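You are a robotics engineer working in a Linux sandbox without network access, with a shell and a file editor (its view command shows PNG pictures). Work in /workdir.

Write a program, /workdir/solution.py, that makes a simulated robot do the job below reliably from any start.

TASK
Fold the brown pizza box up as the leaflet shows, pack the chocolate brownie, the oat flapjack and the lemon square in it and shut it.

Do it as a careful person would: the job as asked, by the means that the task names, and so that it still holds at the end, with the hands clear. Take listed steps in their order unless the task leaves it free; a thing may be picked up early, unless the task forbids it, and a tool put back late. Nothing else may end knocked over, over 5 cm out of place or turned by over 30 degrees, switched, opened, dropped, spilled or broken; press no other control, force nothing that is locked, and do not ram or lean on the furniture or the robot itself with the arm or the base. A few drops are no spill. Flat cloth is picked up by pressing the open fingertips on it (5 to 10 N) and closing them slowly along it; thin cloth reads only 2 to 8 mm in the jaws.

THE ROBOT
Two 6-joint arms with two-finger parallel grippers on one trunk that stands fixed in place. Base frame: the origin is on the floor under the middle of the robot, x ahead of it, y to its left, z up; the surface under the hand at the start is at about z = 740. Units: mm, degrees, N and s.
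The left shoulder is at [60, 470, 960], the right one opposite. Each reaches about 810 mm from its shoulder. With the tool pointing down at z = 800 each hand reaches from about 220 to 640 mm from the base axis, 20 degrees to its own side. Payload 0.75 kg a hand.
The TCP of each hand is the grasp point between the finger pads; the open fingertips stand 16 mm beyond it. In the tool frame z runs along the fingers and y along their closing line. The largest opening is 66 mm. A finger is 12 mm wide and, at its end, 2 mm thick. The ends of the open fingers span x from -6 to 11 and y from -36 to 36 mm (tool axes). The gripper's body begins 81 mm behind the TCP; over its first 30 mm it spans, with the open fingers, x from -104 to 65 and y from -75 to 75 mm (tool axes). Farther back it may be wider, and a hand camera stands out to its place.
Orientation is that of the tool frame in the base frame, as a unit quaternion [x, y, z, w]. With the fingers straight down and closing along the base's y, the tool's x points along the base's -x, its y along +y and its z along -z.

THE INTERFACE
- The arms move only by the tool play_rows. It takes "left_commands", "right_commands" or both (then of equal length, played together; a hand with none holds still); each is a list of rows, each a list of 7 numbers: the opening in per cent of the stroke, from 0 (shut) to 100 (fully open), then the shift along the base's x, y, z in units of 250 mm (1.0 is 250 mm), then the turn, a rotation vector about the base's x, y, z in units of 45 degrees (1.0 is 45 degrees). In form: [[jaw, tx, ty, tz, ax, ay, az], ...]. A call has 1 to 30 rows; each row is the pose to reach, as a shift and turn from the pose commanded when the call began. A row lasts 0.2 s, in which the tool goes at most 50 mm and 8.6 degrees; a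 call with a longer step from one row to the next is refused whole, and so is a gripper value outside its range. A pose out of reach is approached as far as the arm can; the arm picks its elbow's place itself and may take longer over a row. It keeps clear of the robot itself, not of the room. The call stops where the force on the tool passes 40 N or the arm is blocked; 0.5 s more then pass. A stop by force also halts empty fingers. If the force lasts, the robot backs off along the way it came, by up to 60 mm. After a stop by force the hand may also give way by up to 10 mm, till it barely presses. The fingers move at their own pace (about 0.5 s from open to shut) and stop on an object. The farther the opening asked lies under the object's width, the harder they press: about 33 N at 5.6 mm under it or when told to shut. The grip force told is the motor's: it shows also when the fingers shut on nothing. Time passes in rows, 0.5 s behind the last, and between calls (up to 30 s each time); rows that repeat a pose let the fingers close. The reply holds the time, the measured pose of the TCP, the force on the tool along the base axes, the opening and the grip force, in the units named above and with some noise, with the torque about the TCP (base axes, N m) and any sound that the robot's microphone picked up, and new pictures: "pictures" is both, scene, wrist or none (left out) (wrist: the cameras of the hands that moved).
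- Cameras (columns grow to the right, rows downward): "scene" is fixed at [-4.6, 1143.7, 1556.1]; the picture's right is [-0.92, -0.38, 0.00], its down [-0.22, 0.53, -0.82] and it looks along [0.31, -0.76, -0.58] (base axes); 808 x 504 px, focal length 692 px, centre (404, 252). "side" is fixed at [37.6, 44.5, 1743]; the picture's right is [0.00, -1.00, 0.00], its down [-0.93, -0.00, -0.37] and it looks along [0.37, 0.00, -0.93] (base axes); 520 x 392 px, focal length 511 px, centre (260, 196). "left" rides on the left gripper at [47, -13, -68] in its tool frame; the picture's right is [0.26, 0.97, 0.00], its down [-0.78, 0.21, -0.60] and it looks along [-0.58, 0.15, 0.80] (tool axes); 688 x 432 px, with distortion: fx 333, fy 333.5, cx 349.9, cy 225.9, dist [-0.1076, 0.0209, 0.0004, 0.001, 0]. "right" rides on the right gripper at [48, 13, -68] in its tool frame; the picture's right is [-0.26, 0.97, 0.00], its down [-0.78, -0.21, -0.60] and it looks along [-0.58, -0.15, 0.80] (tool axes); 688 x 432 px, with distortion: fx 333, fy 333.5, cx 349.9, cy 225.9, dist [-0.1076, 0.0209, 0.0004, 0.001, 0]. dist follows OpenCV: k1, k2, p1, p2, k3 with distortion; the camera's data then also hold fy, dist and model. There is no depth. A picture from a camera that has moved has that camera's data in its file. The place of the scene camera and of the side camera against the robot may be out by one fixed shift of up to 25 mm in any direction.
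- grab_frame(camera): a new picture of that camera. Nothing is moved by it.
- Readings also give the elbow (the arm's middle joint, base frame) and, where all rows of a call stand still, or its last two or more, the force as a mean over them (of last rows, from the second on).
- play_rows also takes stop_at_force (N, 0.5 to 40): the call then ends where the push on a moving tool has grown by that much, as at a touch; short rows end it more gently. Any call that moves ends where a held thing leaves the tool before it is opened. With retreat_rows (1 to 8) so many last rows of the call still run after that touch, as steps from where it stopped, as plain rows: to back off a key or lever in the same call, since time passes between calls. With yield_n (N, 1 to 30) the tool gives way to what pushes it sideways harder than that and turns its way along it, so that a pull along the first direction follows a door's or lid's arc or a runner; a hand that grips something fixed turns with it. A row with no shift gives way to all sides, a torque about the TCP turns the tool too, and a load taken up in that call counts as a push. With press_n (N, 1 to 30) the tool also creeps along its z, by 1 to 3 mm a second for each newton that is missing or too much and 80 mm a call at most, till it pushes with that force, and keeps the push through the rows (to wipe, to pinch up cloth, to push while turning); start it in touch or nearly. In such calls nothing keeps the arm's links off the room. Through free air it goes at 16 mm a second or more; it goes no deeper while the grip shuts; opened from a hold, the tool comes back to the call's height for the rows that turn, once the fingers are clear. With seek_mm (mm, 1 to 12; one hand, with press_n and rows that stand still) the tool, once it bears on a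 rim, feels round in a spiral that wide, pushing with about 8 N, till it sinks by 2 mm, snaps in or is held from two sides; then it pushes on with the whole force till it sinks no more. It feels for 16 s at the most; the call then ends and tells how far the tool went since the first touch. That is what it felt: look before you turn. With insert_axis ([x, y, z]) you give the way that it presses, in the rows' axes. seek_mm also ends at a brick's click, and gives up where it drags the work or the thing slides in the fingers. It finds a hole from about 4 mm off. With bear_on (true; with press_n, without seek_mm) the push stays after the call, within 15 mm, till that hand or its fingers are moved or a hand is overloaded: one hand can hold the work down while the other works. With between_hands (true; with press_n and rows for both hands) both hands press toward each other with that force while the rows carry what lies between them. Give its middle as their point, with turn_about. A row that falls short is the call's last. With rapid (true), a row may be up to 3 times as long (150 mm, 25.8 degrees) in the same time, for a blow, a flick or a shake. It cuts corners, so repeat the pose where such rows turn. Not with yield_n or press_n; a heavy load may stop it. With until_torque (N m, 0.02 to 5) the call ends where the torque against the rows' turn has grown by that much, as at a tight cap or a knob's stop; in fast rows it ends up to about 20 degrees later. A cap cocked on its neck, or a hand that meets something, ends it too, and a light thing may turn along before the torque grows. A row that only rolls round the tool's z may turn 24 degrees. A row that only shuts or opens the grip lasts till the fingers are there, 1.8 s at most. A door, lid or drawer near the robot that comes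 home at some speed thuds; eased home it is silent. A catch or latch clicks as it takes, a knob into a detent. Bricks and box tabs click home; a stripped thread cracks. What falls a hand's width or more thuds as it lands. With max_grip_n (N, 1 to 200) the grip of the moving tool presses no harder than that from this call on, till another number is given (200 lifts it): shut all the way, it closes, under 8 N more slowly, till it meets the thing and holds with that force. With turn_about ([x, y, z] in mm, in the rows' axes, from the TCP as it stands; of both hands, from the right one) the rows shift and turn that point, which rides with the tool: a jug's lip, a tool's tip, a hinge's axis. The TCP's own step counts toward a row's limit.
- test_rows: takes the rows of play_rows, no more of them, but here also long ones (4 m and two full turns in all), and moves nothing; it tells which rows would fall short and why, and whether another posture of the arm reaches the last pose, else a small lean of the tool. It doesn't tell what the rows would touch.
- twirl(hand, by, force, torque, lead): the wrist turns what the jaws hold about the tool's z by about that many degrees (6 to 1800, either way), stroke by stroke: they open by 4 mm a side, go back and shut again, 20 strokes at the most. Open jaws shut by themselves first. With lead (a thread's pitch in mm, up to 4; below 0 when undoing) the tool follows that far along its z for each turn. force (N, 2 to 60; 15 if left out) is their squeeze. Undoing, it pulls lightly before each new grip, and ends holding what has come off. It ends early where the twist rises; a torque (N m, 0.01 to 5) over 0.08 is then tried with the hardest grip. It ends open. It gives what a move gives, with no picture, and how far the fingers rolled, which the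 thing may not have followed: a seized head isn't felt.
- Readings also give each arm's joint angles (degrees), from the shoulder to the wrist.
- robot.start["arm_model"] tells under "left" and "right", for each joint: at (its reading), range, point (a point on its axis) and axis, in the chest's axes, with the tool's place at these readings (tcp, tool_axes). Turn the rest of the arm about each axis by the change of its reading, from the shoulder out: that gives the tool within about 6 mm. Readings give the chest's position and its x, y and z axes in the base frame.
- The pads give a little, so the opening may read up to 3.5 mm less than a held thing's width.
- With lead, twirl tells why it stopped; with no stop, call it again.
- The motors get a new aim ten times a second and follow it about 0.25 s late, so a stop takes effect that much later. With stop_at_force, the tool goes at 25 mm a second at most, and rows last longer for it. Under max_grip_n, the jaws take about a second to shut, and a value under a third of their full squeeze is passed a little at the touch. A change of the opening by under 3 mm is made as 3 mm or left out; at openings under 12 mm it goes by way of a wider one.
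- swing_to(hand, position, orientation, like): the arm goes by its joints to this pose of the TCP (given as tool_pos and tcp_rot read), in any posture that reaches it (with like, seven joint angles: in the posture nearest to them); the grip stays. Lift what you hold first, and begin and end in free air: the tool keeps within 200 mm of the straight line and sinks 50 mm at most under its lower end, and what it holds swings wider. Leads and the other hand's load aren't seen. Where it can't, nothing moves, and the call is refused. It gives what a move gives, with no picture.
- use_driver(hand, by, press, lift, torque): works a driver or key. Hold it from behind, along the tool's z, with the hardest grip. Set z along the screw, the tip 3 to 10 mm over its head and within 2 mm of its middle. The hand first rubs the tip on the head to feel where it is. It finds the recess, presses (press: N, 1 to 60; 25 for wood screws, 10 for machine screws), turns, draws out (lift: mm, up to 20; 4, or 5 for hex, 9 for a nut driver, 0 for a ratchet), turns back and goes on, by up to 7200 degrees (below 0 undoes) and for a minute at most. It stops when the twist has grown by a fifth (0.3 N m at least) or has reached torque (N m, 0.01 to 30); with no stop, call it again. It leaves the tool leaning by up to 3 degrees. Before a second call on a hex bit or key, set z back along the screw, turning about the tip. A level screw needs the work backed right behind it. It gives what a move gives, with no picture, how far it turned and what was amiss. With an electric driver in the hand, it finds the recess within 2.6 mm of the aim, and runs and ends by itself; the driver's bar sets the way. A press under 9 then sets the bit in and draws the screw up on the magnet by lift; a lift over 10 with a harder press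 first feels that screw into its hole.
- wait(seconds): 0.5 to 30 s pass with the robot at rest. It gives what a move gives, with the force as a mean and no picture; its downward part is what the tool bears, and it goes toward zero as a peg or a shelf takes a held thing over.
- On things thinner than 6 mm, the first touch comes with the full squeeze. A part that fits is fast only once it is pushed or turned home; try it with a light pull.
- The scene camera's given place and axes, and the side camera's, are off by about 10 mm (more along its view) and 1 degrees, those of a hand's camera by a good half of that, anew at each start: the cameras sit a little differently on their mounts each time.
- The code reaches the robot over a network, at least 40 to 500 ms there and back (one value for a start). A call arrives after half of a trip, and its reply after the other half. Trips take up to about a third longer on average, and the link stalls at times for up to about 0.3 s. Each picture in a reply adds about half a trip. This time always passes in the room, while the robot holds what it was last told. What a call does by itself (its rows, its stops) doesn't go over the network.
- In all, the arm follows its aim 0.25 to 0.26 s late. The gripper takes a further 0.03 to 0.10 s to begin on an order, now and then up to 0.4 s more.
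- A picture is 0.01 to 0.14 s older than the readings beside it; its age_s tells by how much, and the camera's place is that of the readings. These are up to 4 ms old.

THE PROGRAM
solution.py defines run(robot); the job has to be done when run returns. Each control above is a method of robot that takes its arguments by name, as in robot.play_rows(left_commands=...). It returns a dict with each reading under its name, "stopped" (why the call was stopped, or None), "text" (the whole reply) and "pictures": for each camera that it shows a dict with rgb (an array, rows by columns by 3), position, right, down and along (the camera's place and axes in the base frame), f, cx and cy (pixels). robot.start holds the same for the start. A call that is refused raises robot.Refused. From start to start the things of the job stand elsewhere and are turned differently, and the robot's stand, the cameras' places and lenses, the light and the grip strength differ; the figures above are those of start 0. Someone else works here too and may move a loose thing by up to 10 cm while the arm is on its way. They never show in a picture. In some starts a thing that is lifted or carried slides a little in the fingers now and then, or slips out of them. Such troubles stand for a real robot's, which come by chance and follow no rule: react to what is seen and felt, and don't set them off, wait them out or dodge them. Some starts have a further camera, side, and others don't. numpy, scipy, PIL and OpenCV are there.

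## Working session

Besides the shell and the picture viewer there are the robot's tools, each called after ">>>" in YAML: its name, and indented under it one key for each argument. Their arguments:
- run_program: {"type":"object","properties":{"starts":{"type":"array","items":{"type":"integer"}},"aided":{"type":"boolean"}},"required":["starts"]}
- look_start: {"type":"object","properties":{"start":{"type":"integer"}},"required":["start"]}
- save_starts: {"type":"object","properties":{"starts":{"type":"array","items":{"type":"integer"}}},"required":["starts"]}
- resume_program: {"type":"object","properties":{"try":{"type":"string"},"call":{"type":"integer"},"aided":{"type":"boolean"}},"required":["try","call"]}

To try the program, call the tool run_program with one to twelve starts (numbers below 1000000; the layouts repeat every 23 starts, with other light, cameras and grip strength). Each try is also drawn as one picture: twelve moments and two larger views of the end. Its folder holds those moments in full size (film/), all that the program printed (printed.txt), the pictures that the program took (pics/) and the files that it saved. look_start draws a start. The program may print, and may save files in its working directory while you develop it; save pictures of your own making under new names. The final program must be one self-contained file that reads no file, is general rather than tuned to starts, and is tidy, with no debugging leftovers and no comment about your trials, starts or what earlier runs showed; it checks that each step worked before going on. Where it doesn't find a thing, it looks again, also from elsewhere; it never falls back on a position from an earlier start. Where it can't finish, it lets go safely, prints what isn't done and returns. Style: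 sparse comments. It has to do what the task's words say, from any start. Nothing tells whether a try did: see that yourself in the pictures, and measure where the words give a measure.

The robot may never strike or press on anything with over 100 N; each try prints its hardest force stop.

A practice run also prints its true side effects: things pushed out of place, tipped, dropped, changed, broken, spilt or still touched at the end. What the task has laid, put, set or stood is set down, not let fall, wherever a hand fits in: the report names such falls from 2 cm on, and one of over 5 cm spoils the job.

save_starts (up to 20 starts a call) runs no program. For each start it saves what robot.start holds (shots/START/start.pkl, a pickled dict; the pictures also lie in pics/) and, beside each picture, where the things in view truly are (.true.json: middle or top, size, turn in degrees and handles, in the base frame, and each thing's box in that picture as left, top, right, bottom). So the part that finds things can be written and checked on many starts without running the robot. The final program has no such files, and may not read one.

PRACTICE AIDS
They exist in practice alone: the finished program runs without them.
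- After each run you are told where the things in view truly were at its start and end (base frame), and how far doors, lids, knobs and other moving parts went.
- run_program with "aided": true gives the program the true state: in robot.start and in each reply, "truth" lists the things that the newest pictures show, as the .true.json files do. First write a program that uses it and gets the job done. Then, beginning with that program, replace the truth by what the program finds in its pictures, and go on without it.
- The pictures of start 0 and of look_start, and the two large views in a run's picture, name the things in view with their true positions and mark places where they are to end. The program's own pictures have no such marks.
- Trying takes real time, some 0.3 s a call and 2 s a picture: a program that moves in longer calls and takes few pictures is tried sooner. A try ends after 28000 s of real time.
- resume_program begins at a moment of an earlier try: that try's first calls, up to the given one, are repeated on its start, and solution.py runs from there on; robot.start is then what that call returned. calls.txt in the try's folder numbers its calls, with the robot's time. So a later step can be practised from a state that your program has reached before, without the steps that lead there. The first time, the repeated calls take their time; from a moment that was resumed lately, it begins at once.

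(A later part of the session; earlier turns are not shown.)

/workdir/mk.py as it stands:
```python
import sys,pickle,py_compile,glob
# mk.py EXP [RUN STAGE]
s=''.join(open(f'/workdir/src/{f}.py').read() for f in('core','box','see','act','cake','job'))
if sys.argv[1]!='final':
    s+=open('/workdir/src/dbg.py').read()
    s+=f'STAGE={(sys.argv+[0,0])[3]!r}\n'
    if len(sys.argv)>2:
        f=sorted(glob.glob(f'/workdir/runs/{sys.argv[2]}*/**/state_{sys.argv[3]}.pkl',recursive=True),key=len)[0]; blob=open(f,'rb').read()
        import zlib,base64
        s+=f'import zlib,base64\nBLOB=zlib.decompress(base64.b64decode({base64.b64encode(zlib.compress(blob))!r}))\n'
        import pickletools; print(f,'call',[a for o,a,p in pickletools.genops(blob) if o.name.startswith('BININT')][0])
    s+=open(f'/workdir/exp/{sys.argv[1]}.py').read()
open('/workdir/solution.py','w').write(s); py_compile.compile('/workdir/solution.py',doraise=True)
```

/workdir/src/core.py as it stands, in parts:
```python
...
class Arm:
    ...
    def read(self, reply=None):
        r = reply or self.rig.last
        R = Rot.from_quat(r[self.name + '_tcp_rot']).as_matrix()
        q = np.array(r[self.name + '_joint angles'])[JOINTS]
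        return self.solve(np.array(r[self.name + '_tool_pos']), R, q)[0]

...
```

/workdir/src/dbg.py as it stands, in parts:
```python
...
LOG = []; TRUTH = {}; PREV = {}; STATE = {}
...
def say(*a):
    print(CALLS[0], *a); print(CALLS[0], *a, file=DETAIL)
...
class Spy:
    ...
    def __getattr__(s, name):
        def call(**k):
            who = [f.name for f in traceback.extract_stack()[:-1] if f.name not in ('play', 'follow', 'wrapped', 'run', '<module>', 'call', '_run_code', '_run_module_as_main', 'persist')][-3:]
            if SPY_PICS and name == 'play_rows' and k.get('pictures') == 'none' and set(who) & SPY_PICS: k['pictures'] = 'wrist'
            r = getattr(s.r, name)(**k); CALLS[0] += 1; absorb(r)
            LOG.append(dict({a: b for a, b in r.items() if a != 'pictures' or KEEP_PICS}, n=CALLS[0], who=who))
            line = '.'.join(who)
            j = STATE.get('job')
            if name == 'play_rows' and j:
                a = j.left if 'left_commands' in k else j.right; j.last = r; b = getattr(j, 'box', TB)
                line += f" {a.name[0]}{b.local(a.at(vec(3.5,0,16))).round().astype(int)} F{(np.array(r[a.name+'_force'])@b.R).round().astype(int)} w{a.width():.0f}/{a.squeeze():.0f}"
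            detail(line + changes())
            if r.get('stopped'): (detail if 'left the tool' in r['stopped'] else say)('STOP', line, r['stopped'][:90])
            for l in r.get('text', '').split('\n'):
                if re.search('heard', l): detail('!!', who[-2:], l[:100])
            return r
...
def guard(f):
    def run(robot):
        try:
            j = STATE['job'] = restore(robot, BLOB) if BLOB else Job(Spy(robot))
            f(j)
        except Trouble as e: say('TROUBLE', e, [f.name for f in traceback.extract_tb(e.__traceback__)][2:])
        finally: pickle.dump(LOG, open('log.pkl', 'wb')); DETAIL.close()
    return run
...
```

>>> run_program:
  starts: [0,1,2,3]
  aided: true

```text
start 0: the program crashed; ended at 4 s after 3 calls; force stops 0; side effects: none; picture: runs/091_start0/film.png
truly, at the start (base frame, mm): brown pizza box middle [359.0, 222.0, 741.0], turned -12.0 degrees; chocolate brownie middle [361.0, -261.0, 758.0], turned -26.0 degrees; brown pizza box inside top [359.0, 224.0, 743.0], turned -12.0 degrees; oat flapjack middle [403.0, -193.0, 757.0], turned -36.0 degrees; lemon square middle [445.0, -125.0, 757.0], turned -29.0 degrees; brown pizza box front wall middle [335.0, 112.0, 741.0], turned to -0.0 degrees (shut 90.0, open 0.0); brown pizza box right front ear middle [440.0, 87.0, 741.0], turned to -0.0 degrees (shut 90.0, open 0.0); brown pizza box wall top middle [329.0, 85.0, 741.0], turned to -0.0 degrees (shut 90.0, open 0.0); brown pizza box right side middle [464.0, 200.0, 741.0], turned to 0.0 degrees (shut 90.0, open 0.0); brown pizza box inner wall middle [323.0, 59.0, 741.0], turned to 0.0 degrees (shut 90.0, open 0.0); brown pizza box left front ear middle [229.0, 133.0, 741.0], turned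 to -0.0 degrees (shut 90.0, open 0.0); brown pizza box left side middle [253.0, 245.0, 741.0], turned to 0.0 degrees (shut 90.0, open 0.0); brown pizza box back wall middle [382.0, 333.0, 741.0], turned to -0.0 degrees (shut 90.0, open 0.0); brown pizza box right back ear middle [488.0, 310.0, 741.0], turned to 0.0 degrees (shut 90.0, open 0.0); white serving board middle [403.0, -193.0, 744.0], turned -32.0 degrees; brown pizza box left back ear middle [277.0, 355.0, 741.0], turned to 0.0 degrees (shut 90.0, open 0.0)
truly, at the end (base frame, mm): brown pizza box middle [359.0, 222.0, 741.0], turned -12.0 degrees; chocolate brownie middle [361.0, -261.0, 758.0], turned -26.0 degrees; brown pizza box inside top [359.0, 224.0, 743.0], turned -12.0 degrees; oat flapjack middle [403.0, -193.0, 757.0], turned -36.0 degrees; lemon square middle [445.0, -125.0, 757.0], turned -29.0 degrees; brown pizza box back wall middle [382.0, 333.0, 741.0], turned to -0.0 degrees (shut 90.0, open 0.0); brown pizza box left back ear middle [277.0, 355.0, 741.0], turned to 0.0 degrees (shut 90.0, open 0.0); brown pizza box left lid wing middle [310.0, 462.0, 741.0], turned to 0.0 degrees (shut 90.0, open 0.0); brown pizza box lid middle [405.0, 439.0, 741.0], turned to 0.0 degrees (shut 90.0, open 0.0); brown pizza box left side middle [253.0, 245.0, 741.0], turned to 0.0 degrees (shut 90.0, open 0.0); brown pizza box right back ear middle [488.0, 310.0, 741.0], turned to 0.0 degrees (shut 90.0, open 0.0); brown pizza box right lid wing middle [502.0, 421.0, 741.0], turned to 0.0 degrees (shut 90.0, open 0.0); white serving board middle [403.0, -193.0, 744.0], turned -32.0 degrees; brown pizza box lid flap middle [427.0, 540.0, 741.0], turned to 0.0 degrees (shut 90.0, open 0.0); brown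 pizza box right side middle [464.0, 200.0, 741.0], turned to 0.0 degrees (shut 90.0, open 0.0); brown pizza box front wall middle [335.0, 112.0, 741.0], turned to -0.0 degrees (shut 90.0, open 0.0)
truly, parts that move: brown pizza box front wall turns from 90 (shut) to 0 (open) degrees: -0 at the start, -0 to -0 on the way, -0 at the end; brown pizza box right front ear turns from 90 (shut) to 0 (open) degrees: -0 at the start, -0 to -0 on the way, -0 at the end; brown pizza box wall top turns from 90 (shut) to 0 (open) degrees: -0 at the start, -0 to -0 on the way, -0 at the end; brown pizza box right side turns from 90 (shut) to 0 (open) degrees: 0 at the start, 0 to 0 on the way, 0 at the end; brown pizza box inner wall turns from 90 (shut) to 0 (open) degrees: 0 at the start, 0 to 0 on the way, 0 at the end; brown pizza box left front ear turns from 90 (shut) to 0 (open) degrees: -0 at the start, -0 to -0 on the way, -0 at the end; brown pizza box left side turns from 90 (shut) to 0 (open) degrees: 0 at the start, 0 to 0 on the way, 0 at the end; brown pizza box back wall turns from 90 (shut) to 0 (open) degrees: -0 at the start, -0 to -0 on the way, -0 at the end
Traceback (most recent call last):
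  File "solution.py", line 1742, in run
    f(j)
    ~^^^
  File "solution.py", line 1782, in run
    if not BLOB: j.survey(); mark(j,'survey')
                 ~~~~~~~~^^
  File "solution.py", line 1175, in survey
    arm.park()
    ~~~~~~~~^^
  File "solution.py", line 280, in park
    self.go(p, self.facing(p), jaw=66)
    ~~~~~~~^^^^^^^^^^^^^^^^^^^^^^^^^^^
  File "solution.py", line 191, in go
    return self.follow(steps, **options)
           ~~~~~~~~~~~^^^^^^^^^^^^^^^^^^
  File "solution.py", line 1758, in follow
    r = _follow(a, steps, **o)
  File "solution.py", line 219, in follow
    return self.play(poses, **options)
           ~~~~~~~~~^^^^^^^^^^^^^^^^^^
  File "solution.py", line 233, in play
    reply = self.rig.note(self.rig.robot.play_rows(
                          ~~~~~~~~~~~~~~~~~~~~~~~~^
  File "solution.py", line 1714, in call
    line += f" {a.name[0]}{b.local(a.at(vec(3.5,0,16))).round().astype(int)} F{(np.array(r[a.name+'_force'])@b.R).round().astype(int)} w{a.width():.0f}/{a.squeeze():.0f}"
                           ^^^^^^^
AttributeError: 'NoneType' object has no attribute 'local'

start 1: the program crashed; ended at 5 s after 3 calls; force stops 0; side effects: none; picture: runs/091_start1/film.png
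truly, at the start (base frame, mm): brown pizza box middle [517.0, 308.0, 741.0], turned -8.0 degrees; chocolate brownie middle [443.0, -53.0, 758.0], turned -121.0 degrees; brown pizza box inside top [517.0, 309.0, 743.0], turned -8.0 degrees; oat flapjack middle [507.0, -101.0, 757.0], turned -131.0 degrees; lemon square middle [571.0, -149.0, 757.0], turned -124.0 degrees; white serving board middle [507.0, -101.0, 744.0], turned -127.0 degrees; brown pizza box left front ear middle [393.0, 210.0, 741.0], turned to -0.0 degrees (shut 90.0, open 0.0); brown pizza box left side middle [410.0, 323.0, 741.0], turned to 0.0 degrees (shut 90.0, open 0.0); brown pizza box front wall middle [500.0, 196.0, 741.0], turned to -0.0 degrees (shut 90.0, open 0.0); brown pizza box wall top middle [496.0, 168.0, 741.0], turned to -0.0 degrees (shut 90.0, open 0.0); brown pizza box inner wall middle [492.0, 142.0, 741.0], turned to 0.0 degrees (shut 90.0, open 0.0); brown pizza box left back ear middle [426.0, 435.0, 741.0], turned to 0.0 degrees (shut 90.0, open 0.0); brown pizza box back wall middle [533.0, 420.0, 741.0], turned to -0.0 degrees (shut 90.0, open 0.0); brown pizza box right front ear middle [607.0, 178.0, 741.0], turned to -0.0 degrees (shut 90.0, open 0.0); brown pizza box right side middle [624.0, 292.0, 741.0], turned to 0.0 degrees (shut 90.0, open 0.0); brown pizza box left lid wing middle [452.0, 544.0, 741.0], turned to 0.0 degrees (shut 90.0, open 0.0)
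truly, at the end (base frame, mm): brown pizza box middle [517.0, 308.0, 741.0], turned -8.0 degrees; chocolate brownie middle [443.0, -53.0, 758.0], turned -121.0 degrees; brown pizza box inside top [517.0, 309.0, 743.0], turned -8.0 degrees; oat flapjack middle [507.0, -101.0, 757.0], turned -131.0 degrees; lemon square middle [571.0, -149.0, 757.0], turned -124.0 degrees; brown pizza box left side middle [410.0, 323.0, 741.0], turned to 0.0 degrees (shut 90.0, open 0.0); white serving board middle [507.0, -101.0, 744.0], turned -127.0 degrees; brown pizza box left back ear middle [426.0, 435.0, 741.0], turned to 0.0 degrees (shut 90.0, open 0.0); brown pizza box left front ear middle [393.0, 210.0, 741.0], turned to -0.0 degrees (shut 90.0, open 0.0); brown pizza box back wall middle [533.0, 420.0, 741.0], turned to -0.0 degrees (shut 90.0, open 0.0); brown pizza box left lid wing middle [452.0, 544.0, 741.0], turned to 0.0 degrees (shut 90.0, open 0.0); brown pizza box inner wall middle [492.0, 142.0, 741.0], turned to 0.0 degrees (shut 90.0, open 0.0); brown pizza box front wall middle [500.0, 196.0, 741.0], turned to -0.0 degrees (shut 90.0, open 0.0); brown pizza box lid middle [549.0, 526.0, 741.0], turned to 0.0 degrees (shut 90.0, open 0.0); brown pizza box wall top middle [496.0, 168.0, 741.0], turned to -0.0 degrees (shut 90.0, open 0.0); brown pizza box right side middle [624.0, 292.0, 741.0], turned to 0.0 degrees (shut 90.0, open 0.0)
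truly, parts that move: brown pizza box left front ear turns from 90 (shut) to 0 (open) degrees: -0 at the start, -0 to -0 on the way, -0 at the end; brown pizza box left side turns from 90 (shut) to 0 (open) degrees: 0 at the start, 0 to 0 on the way, 0 at the end; brown pizza box front wall turns from 90 (shut) to 0 (open) degrees: -0 at the start, -0 to -0 on the way, -0 at the end; brown pizza box wall top turns from 90 (shut) to 0 (open) degrees: -0 at the start, -0 to -0 on the way, -0 at the end; brown pizza box inner wall turns from 90 (shut) to 0 (open) degrees: 0 at the start, 0 to 0 on the way, 0 at the end; brown pizza box left back ear turns from 90 (shut) to 0 (open) degrees: 0 at the start, 0 to 0 on the way, 0 at the end; brown pizza box back wall turns from 90 (shut) to 0 (open) degrees: -0 at the start, -0 to -0 on the way, -0 at the end; brown pizza box right front ear turns from 90 (shut) to 0 (open) degrees: -0 at the start, -0 to -0 on the way, -0 at the end
Traceback (most recent call last):
  File "solution.py", line 1742, in run
    f(j)
    ~^^^
  File "solution.py", line 1782, in run
    if not BLOB: j.survey(); mark(j,'survey')
                 ~~~~~~~~^^
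  File "solution.py", line 1175, in survey
    arm.park()
    ~~~~~~~~^^
  File "solution.py", line 280, in park
    self.go(p, self.facing(p), jaw=66)
    ~~~~~~~^^^^^^^^^^^^^^^^^^^^^^^^^^^
  File "solution.py", line 191, in go
    return self.follow(steps, **options)
           ~~~~~~~~~~~^^^^^^^^^^^^^^^^^^
  File "solution.py", line 1758, in follow
    r = _follow(a, steps, **o)
  File "solution.py", line 219, in follow
    return self.play(poses, **options)
           ~~~~~~~~~^^^^^^^^^^^^^^^^^^
  File "solution.py", line 233, in play
    reply = self.rig.note(self.rig.robot.play_rows(
                          ~~~~~~~~~~~~~~~~~~~~~~~~^
  File "solution.py", line 1714, in call
    line += f" {a.name[0]}{b.local(a.at(vec(3.5,0,16))).round().astype(int)} F{(np.array(r[a.name+'_force'])@b.R).round().astype(int)} w{a.width():.0f}/{a.squeeze():.0f}"
                           ^^^^^^^
AttributeError: 'NoneType' object has no attribute 'local'

start 2: the program crashed; ended at 5 s after 3 calls; force stops 0; side effects: none; picture: runs/091_start2/film.png
truly, at the start (base frame, mm): brown pizza box middle [450.0, 213.0, 741.0], turned -1.0 degrees; chocolate brownie middle [446.0, -92.0, 758.0], turned -124.0 degrees; brown pizza box inside top [450.0, 215.0, 743.0], turned -1.0 degrees; oat flapjack middle [507.0, -143.0, 757.0], turned -134.0 degrees; lemon square middle [569.0, -194.0, 757.0], turned -127.0 degrees; white serving board middle [507.0, -143.0, 744.0], turned -130.0 degrees; brown pizza box left side middle [342.0, 216.0, 741.0], turned to 0.0 degrees (shut 90.0, open 0.0); brown pizza box left front ear middle [339.0, 101.0, 741.0], turned to -0.0 degrees (shut 90.0, open 0.0); brown pizza box inner wall middle [446.0, 46.0, 741.0],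 turned to 0.0 degrees (shut 90.0, open 0.0); brown pizza box wall top middle [447.0, 73.0, 741.0], turned to -0.0 degrees (shut 90.0, open 0.0); brown pizza box front wall middle [447.0, 100.0, 741.0], turned to -0.0 degrees (shut 90.0, open 0.0); brown pizza box left back ear middle [344.0, 328.0, 741.0], turned to 0.0 degrees (shut 90.0, open 0.0); brown pizza box back wall middle [452.0, 327.0, 741.0], turned to -0.0 degrees (shut 90.0, open 0.0); brown pizza box right side middle [558.0, 211.0, 741.0], turned to 0.0 degrees (shut 90.0, open 0.0); brown pizza box right front ear middle [555.0, 96.0, 741.0], turned to -0.0 degrees (shut 90.0, open 0.0); brown pizza box left lid wing middle [357.0, 440.0, 741.0], turned to 0.0 degrees (shut 90.0, open 0.0)
truly, at the end (base frame, mm): brown pizza box middle [450.0, 213.0, 741.0], turned -1.0 degrees; chocolate brownie middle [446.0, -92.0, 758.0], turned -124.0 degrees; brown pizza box inside top [450.0, 215.0, 743.0], turned -1.0 degrees; oat flapjack middle [507.0, -143.0, 757.0], turned -134.0 degrees; lemon square middle [569.0, -194.0, 757.0], turned -127.0 degrees; brown pizza box left back ear middle [344.0, 328.0, 741.0], turned to 0.0 degrees (shut 90.0, open 0.0); brown pizza box left lid wing middle [357.0, 440.0, 741.0], turned to 0.0 degrees (shut 90.0, open 0.0); brown pizza box back wall middle [452.0, 327.0, 741.0], turned to -0.0 degrees (shut 90.0, open 0.0); brown pizza box lid middle [455.0, 435.0, 741.0], turned to 0.0 degrees (shut 90.0, open 0.0); white serving board middle [507.0, -143.0, 744.0], turned -130.0 degrees; brown pizza box left side middle [342.0, 216.0, 741.0], turned to 0.0 degrees (shut 90.0, open 0.0); brown pizza box inner wall middle [446.0, 46.0, 741.0], turned to 0.0 degrees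 (shut 90.0, open 0.0); brown pizza box lid flap middle [457.0, 538.0, 741.0], turned to 0.0 degrees (shut 90.0, open 0.0); brown pizza box left front ear middle [339.0, 101.0, 741.0], turned to -0.0 degrees (shut 90.0, open 0.0); brown pizza box right lid wing middle [553.0, 435.0, 741.0], turned to 0.0 degrees (shut 90.0, open 0.0); brown pizza box right back ear middle [560.0, 324.0, 741.0], turned to 0.0 degrees (shut 90.0, open 0.0)
truly, parts that move: brown pizza box left side turns from 90 (shut) to 0 (open) degrees: 0 at the start, 0 to 0 on the way, 0 at the end; brown pizza box left front ear turns from 90 (shut) to 0 (open) degrees: -0 at the start, -0 to -0 on the way, -0 at the end; brown pizza box inner wall turns from 90 (shut) to 0 (open) degrees: 0 at the start, 0 to 0 on the way, 0 at the end; brown pizza box wall top turns from 90 (shut) to 0 (open) degrees: -0 at the start, -0 to -0 on the way, -0 at the end; brown pizza box front wall turns from 90 (shut) to 0 (open) degrees: -0 at the start, -0 to -0 on the way, -0 at the end; brown pizza box left back ear turns from 90 (shut) to 0 (open) degrees: 0 at the start, 0 to 0 on the way, 0 at the end; brown pizza box back wall turns from 90 (shut) to 0 (open) degrees: -0 at the start, -0 to -0 on the way, -0 at the end; brown pizza box right side turns from 90 (shut) to 0 (open) degrees: 0 at the start, 0 to 0 on the way, 0 at the end
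Traceback (most recent call last):
  File "solution.py", line 1742, in run
    f(j)
    ~^^^
  File "solution.py", line 1782, in run
    if not BLOB: j.survey(); mark(j,'survey')
                 ~~~~~~~~^^
  File "solution.py", line 1175, in survey
    arm.park()
    ~~~~~~~~^^
  File "solution.py", line 280, in park
    self.go(p, self.facing(p), jaw=66)
    ~~~~~~~^^^^^^^^^^^^^^^^^^^^^^^^^^^
  File "solution.py", line 191, in go
    return self.follow(steps, **options)
           ~~~~~~~~~~~^^^^^^^^^^^^^^^^^^
  File "solution.py", line 1758, in follow
    r = _follow(a, steps, **o)
  File "solution.py", line 219, in follow
    return self.play(poses, **options)
           ~~~~~~~~~^^^^^^^^^^^^^^^^^^
  File "solution.py", line 233, in play
    reply = self.rig.note(self.rig.robot.play_rows(
                          ~~~~~~~~~~~~~~~~~~~~~~~~^
  File "solution.py", line 1714, in call
    line += f" {a.name[0]}{b.local(a.at(vec(3.5,0,16))).round().astype(int)} F{(np.array(r[a.name+'_force'])@b.R).round().astype(int)} w{a.width():.0f}/{a.squeeze():.0f}"
                           ^^^^^^^
AttributeError: 'NoneType' object has no attribute 'local'

start 3: the program crashed; ended at 5 s after 3 calls; force stops 0; side effects: none; picture: runs/091_start3/film.png
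truly, at the start (base frame, mm): brown pizza box middle [434.0, 145.0, 741.0], turned 12.0 degrees; chocolate brownie middle [422.0, -262.0, 758.0], turned -18.0 degrees; brown pizza box inside top [433.0, 146.0, 743.0], turned 12.0 degrees; oat flapjack middle [454.0, -188.0, 757.0], turned -28.0 degrees; lemon square middle [486.0, -115.0, 757.0], turned -21.0 degrees; brown pizza box left side middle [328.0, 123.0, 741.0], turned to 0.0 degrees (shut 90.0, open 0.0); brown pizza box left front ear middle [351.0, 10.0, 741.0], turned to -0.0 degrees (shut 90.0, open 0.0); white serving board middle [454.0, -188.0, 744.0], turned -24.0 degrees; brown pizza box left back ear middle [305.0, 233.0, 741.0], turned to 0.0 degrees (shut 90.0, open 0.0); brown pizza box front wall middle [456.0, 34.0, 741.0], turned to -0.0 degrees (shut 90.0, open 0.0); brown pizza box back wall middle [411.0, 256.0, 741.0], turned to -0.0 degrees (shut 90.0, open 0.0); brown pizza box wall top middle [462.0, 7.0, 741.0], turned to -0.0 degrees (shut 90.0, open 0.0); brown pizza box inner wall middle [467.0, -20.0, 741.0], turned to 0.0 degrees (shut 90.0, open 0.0); brown pizza box left lid wing middle [293.0, 345.0, 741.0], turned to 0.0 degrees (shut 90.0, open 0.0); brown pizza box right side middle [540.0, 166.0, 741.0], turned to 0.0 degrees (shut 90.0, open 0.0); brown pizza box lid middle [389.0, 361.0, 741.0], turned to 0.0 degrees (shut 90.0, open 0.0)
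truly, at the end (base frame, mm): brown pizza box middle [434.0, 145.0, 741.0], turned 12.0 degrees; chocolate brownie middle [422.0, -262.0, 758.0], turned -18.0 degrees; brown pizza box inside top [433.0, 146.0, 743.0], turned 12.0 degrees; oat flapjack middle [454.0, -188.0, 757.0], turned -28.0 degrees; lemon square middle [486.0, -115.0, 757.0], turned -21.0 degrees; brown pizza box lid middle [389.0, 361.0, 741.0], turned to 0.0 degrees (shut 90.0, open 0.0); brown pizza box left lid wing middle [293.0, 345.0, 741.0], turned to 0.0 degrees (shut 90.0, open 0.0); brown pizza box lid flap middle [369.0, 463.0, 741.0], turned to 0.0 degrees (shut 90.0, open 0.0); brown pizza box back wall middle [411.0, 256.0, 741.0], turned to -0.0 degrees (shut 90.0, open 0.0); brown pizza box right lid wing middle [485.0, 384.0, 741.0], turned to 0.0 degrees (shut 90.0, open 0.0); brown pizza box left back ear middle [305.0, 233.0, 741.0], turned to 0.0 degrees (shut 90.0, open 0.0); white serving board middle [454.0, -188.0, 744.0], turned -24.0 degrees; brown pizza box right back ear middle [517.0, 277.0, 741.0], turned to 0.0 degrees (shut 90.0, open 0.0); brown pizza box left side middle [328.0, 123.0, 741.0], turned to 0.0 degrees (shut 90.0, open 0.0); brown pizza box right side middle [540.0, 166.0, 741.0], turned to 0.0 degrees (shut 90.0, open 0.0); brown pizza box left front ear middle [351.0, 10.0, 741.0], turned to -0.0 degrees (shut 90.0, open 0.0)
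truly, parts that move: brown pizza box left side turns from 90 (shut) to 0 (open) degrees: 0 at the start, 0 to 0 on the way, 0 at the end; brown pizza box left front ear turns from 90 (shut) to 0 (open) degrees: -0 at the start, -0 to -0 on the way, -0 at the end; brown pizza box left back ear turns from 90 (shut) to 0 (open) degrees: 0 at the start, 0 to 0 on the way, 0 at the end; brown pizza box front wall turns from 90 (shut) to 0 (open) degrees: -0 at the start, -0 to -0 on the way, -0 at the end; brown pizza box back wall turns from 90 (shut) to 0 (open) degrees: -0 at the start, -0 to -0 on the way, -0 at the end; brown pizza box wall top turns from 90 (shut) to 0 (open) degrees: -0 at the start, -0 to -0 on the way, -0 at the end; brown pizza box inner wall turns from 90 (shut) to 0 (open) degrees: 0 at the start, 0 to 0 on the way, 0 at the end; brown pizza box left lid wing turns from 90 (shut) to 0 (open) degrees: 0 at the start, 0 to 0 on the way, 0 at the end
Traceback (most recent call last):
  File "solution.py", line 1742, in run
    f(j)
    ~^^^
  File "solution.py", line 1782, in run
    if not BLOB: j.survey(); mark(j,'survey')
                 ~~~~~~~~^^
  File "solution.py", line 1175, in survey
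    arm.park()
    ~~~~~~~~^^
  File "solution.py", line 280, in park
    self.go(p, self.facing(p), jaw=66)
    ~~~~~~~^^^^^^^^^^^^^^^^^^^^^^^^^^^
  File "solution.py", line 191, in go
    return self.follow(steps, **options)
           ~~~~~~~~~~~^^^^^^^^^^^^^^^^^^
  File "solution.py", line 1758, in follow
    r = _follow(a, steps, **o)
  File "solution.py", line 219, in follow
    return self.play(poses, **options)
           ~~~~~~~~~^^^^^^^^^^^^^^^^^^
  File "solution.py", line 233, in play
    reply = self.rig.note(self.rig.robot.play_rows(
                          ~~~~~~~~~~~~~~~~~~~~~~~~^
  File "solution.py", line 1714, in call
    line += f" {a.name[0]}{b.local(a.at(vec(3.5,0,16))).round().astype(int)} F{(np.array(r[a.name+'_force'])@b.R).round().astype(int)} w{a.width():.0f}/{a.squeeze():.0f}"
                           ^^^^^^^
AttributeError: 'NoneType' object has no attribute 'local'
```

```bash
cd /workdir; sed -i "s/b = getattr(j, 'box', TB)/b = j.box or TB/" src/dbg.py; python3 - <<'E'
d=open('/workdir/src/dbg.py').read()
d=d.replace("        finally: pickle.dump(LOG","        except Exception as e: say('CRASH', repr(e)[:200], [(f.name, f.lineno) for f in traceback.extract_tb(e.__traceback__)][2:])\n        finally: pickle.dump(LOG")
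open('/workdir/src/dbg.py','w').write(d)
E
python3 mk.py b; df -h /workdir | tail -1; du -sh runs
```

```text
/dev/vda        252G  5.4G   76G   7% /
3.8G	runs
```

>>> run_program:
  starts: [0]
  aided: true

```text
start 0: the program ran to its end; ended at 2251 s after 952 calls; force stops 1, the hardest at 40 N; side effects: none; picture: runs/092_start0/film.png
truly, at the start (base frame, mm): brown pizza box middle [359.0, 222.0, 741.0], turned -12.0 degrees; chocolate brownie middle [361.0, -261.0, 758.0], turned -26.0 degrees; brown pizza box inside top [359.0, 224.0, 743.0], turned -12.0 degrees; oat flapjack middle [403.0, -193.0, 757.0], turned -36.0 degrees; lemon square middle [445.0, -125.0, 757.0], turned -29.0 degrees; brown pizza box front wall middle [335.0, 112.0, 741.0], turned to -0.0 degrees (shut 90.0, open 0.0); brown pizza box right front ear middle [440.0, 87.0, 741.0], turned to -0.0 degrees (shut 90.0, open 0.0); brown pizza box wall top middle [329.0, 85.0, 741.0], turned to -0.0 degrees (shut 90.0, open 0.0); brown pizza box right side middle [464.0, 200.0, 741.0], turned to 0.0 degrees (shut 90.0, open 0.0); brown pizza box inner wall middle [323.0, 59.0, 741.0], turned to 0.0 degrees (shut 90.0, open 0.0); brown pizza box left front ear middle [229.0, 133.0, 741.0], turned to -0.0 degrees (shut 90.0, open 0.0); brown pizza box left side middle [253.0, 245.0, 741.0], turned to 0.0 degrees (shut 90.0, open 0.0); brown pizza box back wall middle [382.0, 333.0, 741.0], turned to -0.0 degrees (shut 90.0, open 0.0); brown pizza box right back ear middle [488.0, 310.0, 741.0], turned to 0.0 degrees (shut 90.0, open 0.0); white serving board middle [403.0, -193.0, 744.0], turned -32.0 degrees; brown pizza box left back ear middle [277.0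, 355.0, 741.0], turned to 0.0 degrees (shut 90.0, open 0.0)
truly, at the end (base frame, mm): brown pizza box middle [371.0, 37.0, 741.0], turned 0.0 degrees; chocolate brownie middle [330.0, 2.0, 753.0], turned -136.0 degrees; brown pizza box inside top [371.0, 39.0, 743.0], turned 0.0 degrees; oat flapjack middle [351.0, 71.0, 752.0], turned 47.0 degrees; lemon square middle [409.0, 4.0, 752.0], turned -92.0 degrees; brown pizza box back wall middle [370.0, 127.0, 766.0], turned to 87.4 degrees (shut 90.0, open 0.0); brown pizza box left back ear middle [313.0, 122.0, 766.0], turned to 89.5 degrees (shut 90.0, open 0.0); brown pizza box right back ear middle [428.0, 123.0, 766.0], turned to 89.4 degrees (shut 90.0, open 0.0); brown pizza box lid middle [371.0, 44.0, 789.0], turned to 93.1 degrees (shut 90.0, open 0.0); brown pizza box left lid wing middle [293.0, 40.0, 770.0], turned to 93.6 degrees (shut 90.0, open 0.0); brown pizza box left side middle [287.0, 36.0, 766.0], turned to 89.4 degrees (shut 90.0, open 0.0); brown pizza box right lid wing middle [449.0, 42.0, 770.0], turned to 94.4 degrees (shut 90.0, open 0.0); brown pizza box right side middle [455.0, 38.0, 766.0], turned to 89.4 degrees (shut 90.0, open 0.0); white serving board middle [403.0, -193.0, 744.0], turned -32.0 degrees; brown pizza box wall top middle [372.0, -49.0, 789.0], turned to 91.6 degrees (shut 90.0, open 0.0); brown pizza box lid flap middle [372.0, -41.0, 768.0], turned to 86.5 degrees (shut 90.0, open 0.0)
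truly, parts that move: brown pizza box front wall turns from 90 (shut) to 0 (open) degrees: -0 at the start, -1.5 to 90.9 on the way, 89.4 at the end; brown pizza box right front ear turns from 90 (shut) to 0 (open) degrees: -0 at the start, -13.3 to 155.7 on the way, 89.6 at the end; brown pizza box wall top turns from 90 (shut) to 0 (open) degrees: -0 at the start, -1.3 to 97.4 on the way, 91.6 at the end; brown pizza box right side turns from 90 (shut) to 0 (open) degrees: 0 at the start, 0 to 140.9 on the way, 89.4 at the end; brown pizza box inner wall turns from 90 (shut) to 0 (open) degrees: 0 at the start, -0.2 to 108.3 on the way, 87.6 at the end; brown pizza box left front ear turns from 90 (shut) to 0 (open) degrees: -0 at the start, -18.7 to 155.8 on the way, 89.6 at the end; brown pizza box left side turns from 90 (shut) to 0 (open) degrees: 0 at the start, 0 to 142.7 on the way, 89.4 at the end; brown pizza box back wall turns from 90 (shut) to 0 (open) degrees: -0 at the start, -0.7 to 90.5 on the way, 87.4 at the end
60 survey; 108 STOP stroke.roll.move l[-102   -2   12] F[1 0 7] w43/6 stopped in row 8 (left hand): the force on the tool passed its limit at 40 N (the readings
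109 the left hand was stopped: stopped in row 8 (left hand): the force on the tool passed its limit at 40 N (the readings are from after the stop); the commanded pose is now the measured one; trying again
207 sides; 261 ears; 330 front_wall; 342 wall_top; 396 double_wall; 673 the right wing does not come up; trying again
756 lid_edges; 791 back_wall; 902 pack; 952 shut;
```

```bash
cd /workdir; ls; wc -l src/*.py exp/b.py; cat mk.py; cat exp/b.py
```

```text
__pycache__
d.sh
dev
exp
mk.py
pics
runs
shots
solution.py
src
start0
tmp
  325 src/act.py
  127 src/box.py
  163 src/cake.py
  306 src/core.py
  109 src/dbg.py
  511 src/job.py
  236 src/see.py
    6 exp/b.py
 1783 total
import sys,pickle,py_compile,glob
# mk.py EXP [RUN STAGE]
s=''.join(open(f'/workdir/src/{f}.py').read() for f in('core','box','see','act','cake','job'))
if sys.argv[1]!='final':
    s+=open('/workdir/src/dbg.py').read()
    s+=f'STAGE={(sys.argv+[0,0])[3]!r}\n'
    if len(sys.argv)>2:
        f=sorted(glob.glob(f'/workdir/runs/{sys.argv[2]}*/**/state_{sys.argv[3]}.pkl',recursive=True),key=len)[0]; blob=open(f,'rb').read()
        import zlib,base64
        s+=f'import zlib,base64\nBLOB=zlib.decompress(base64.b64decode({base64.b64encode(zlib.compress(blob))!r}))\n'
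        import pickletools; print(f,'call',[a for o,a,p in pickletools.genops(blob) if o.name.startswith('BININT')][0])
    s+=open(f'/workdir/exp/{sys.argv[1]}.py').read()
open('/workdir/solution.py','w').write(s); py_compile.compile('/workdir/solution.py',doraise=True)
STEPS='sides ears front_wall wall_top double_wall lid_edges back_wall pack shut'.split()
VERBOSE[0]=0
@guard
def run(j):
    if not BLOB: j.survey(); mark(j,'survey')
    for s in STEPS[STEPS.index(STAGE)+1 if STAGE in STEPS else 0:]: j.persist(getattr(j,s)); mark(j,s)
```

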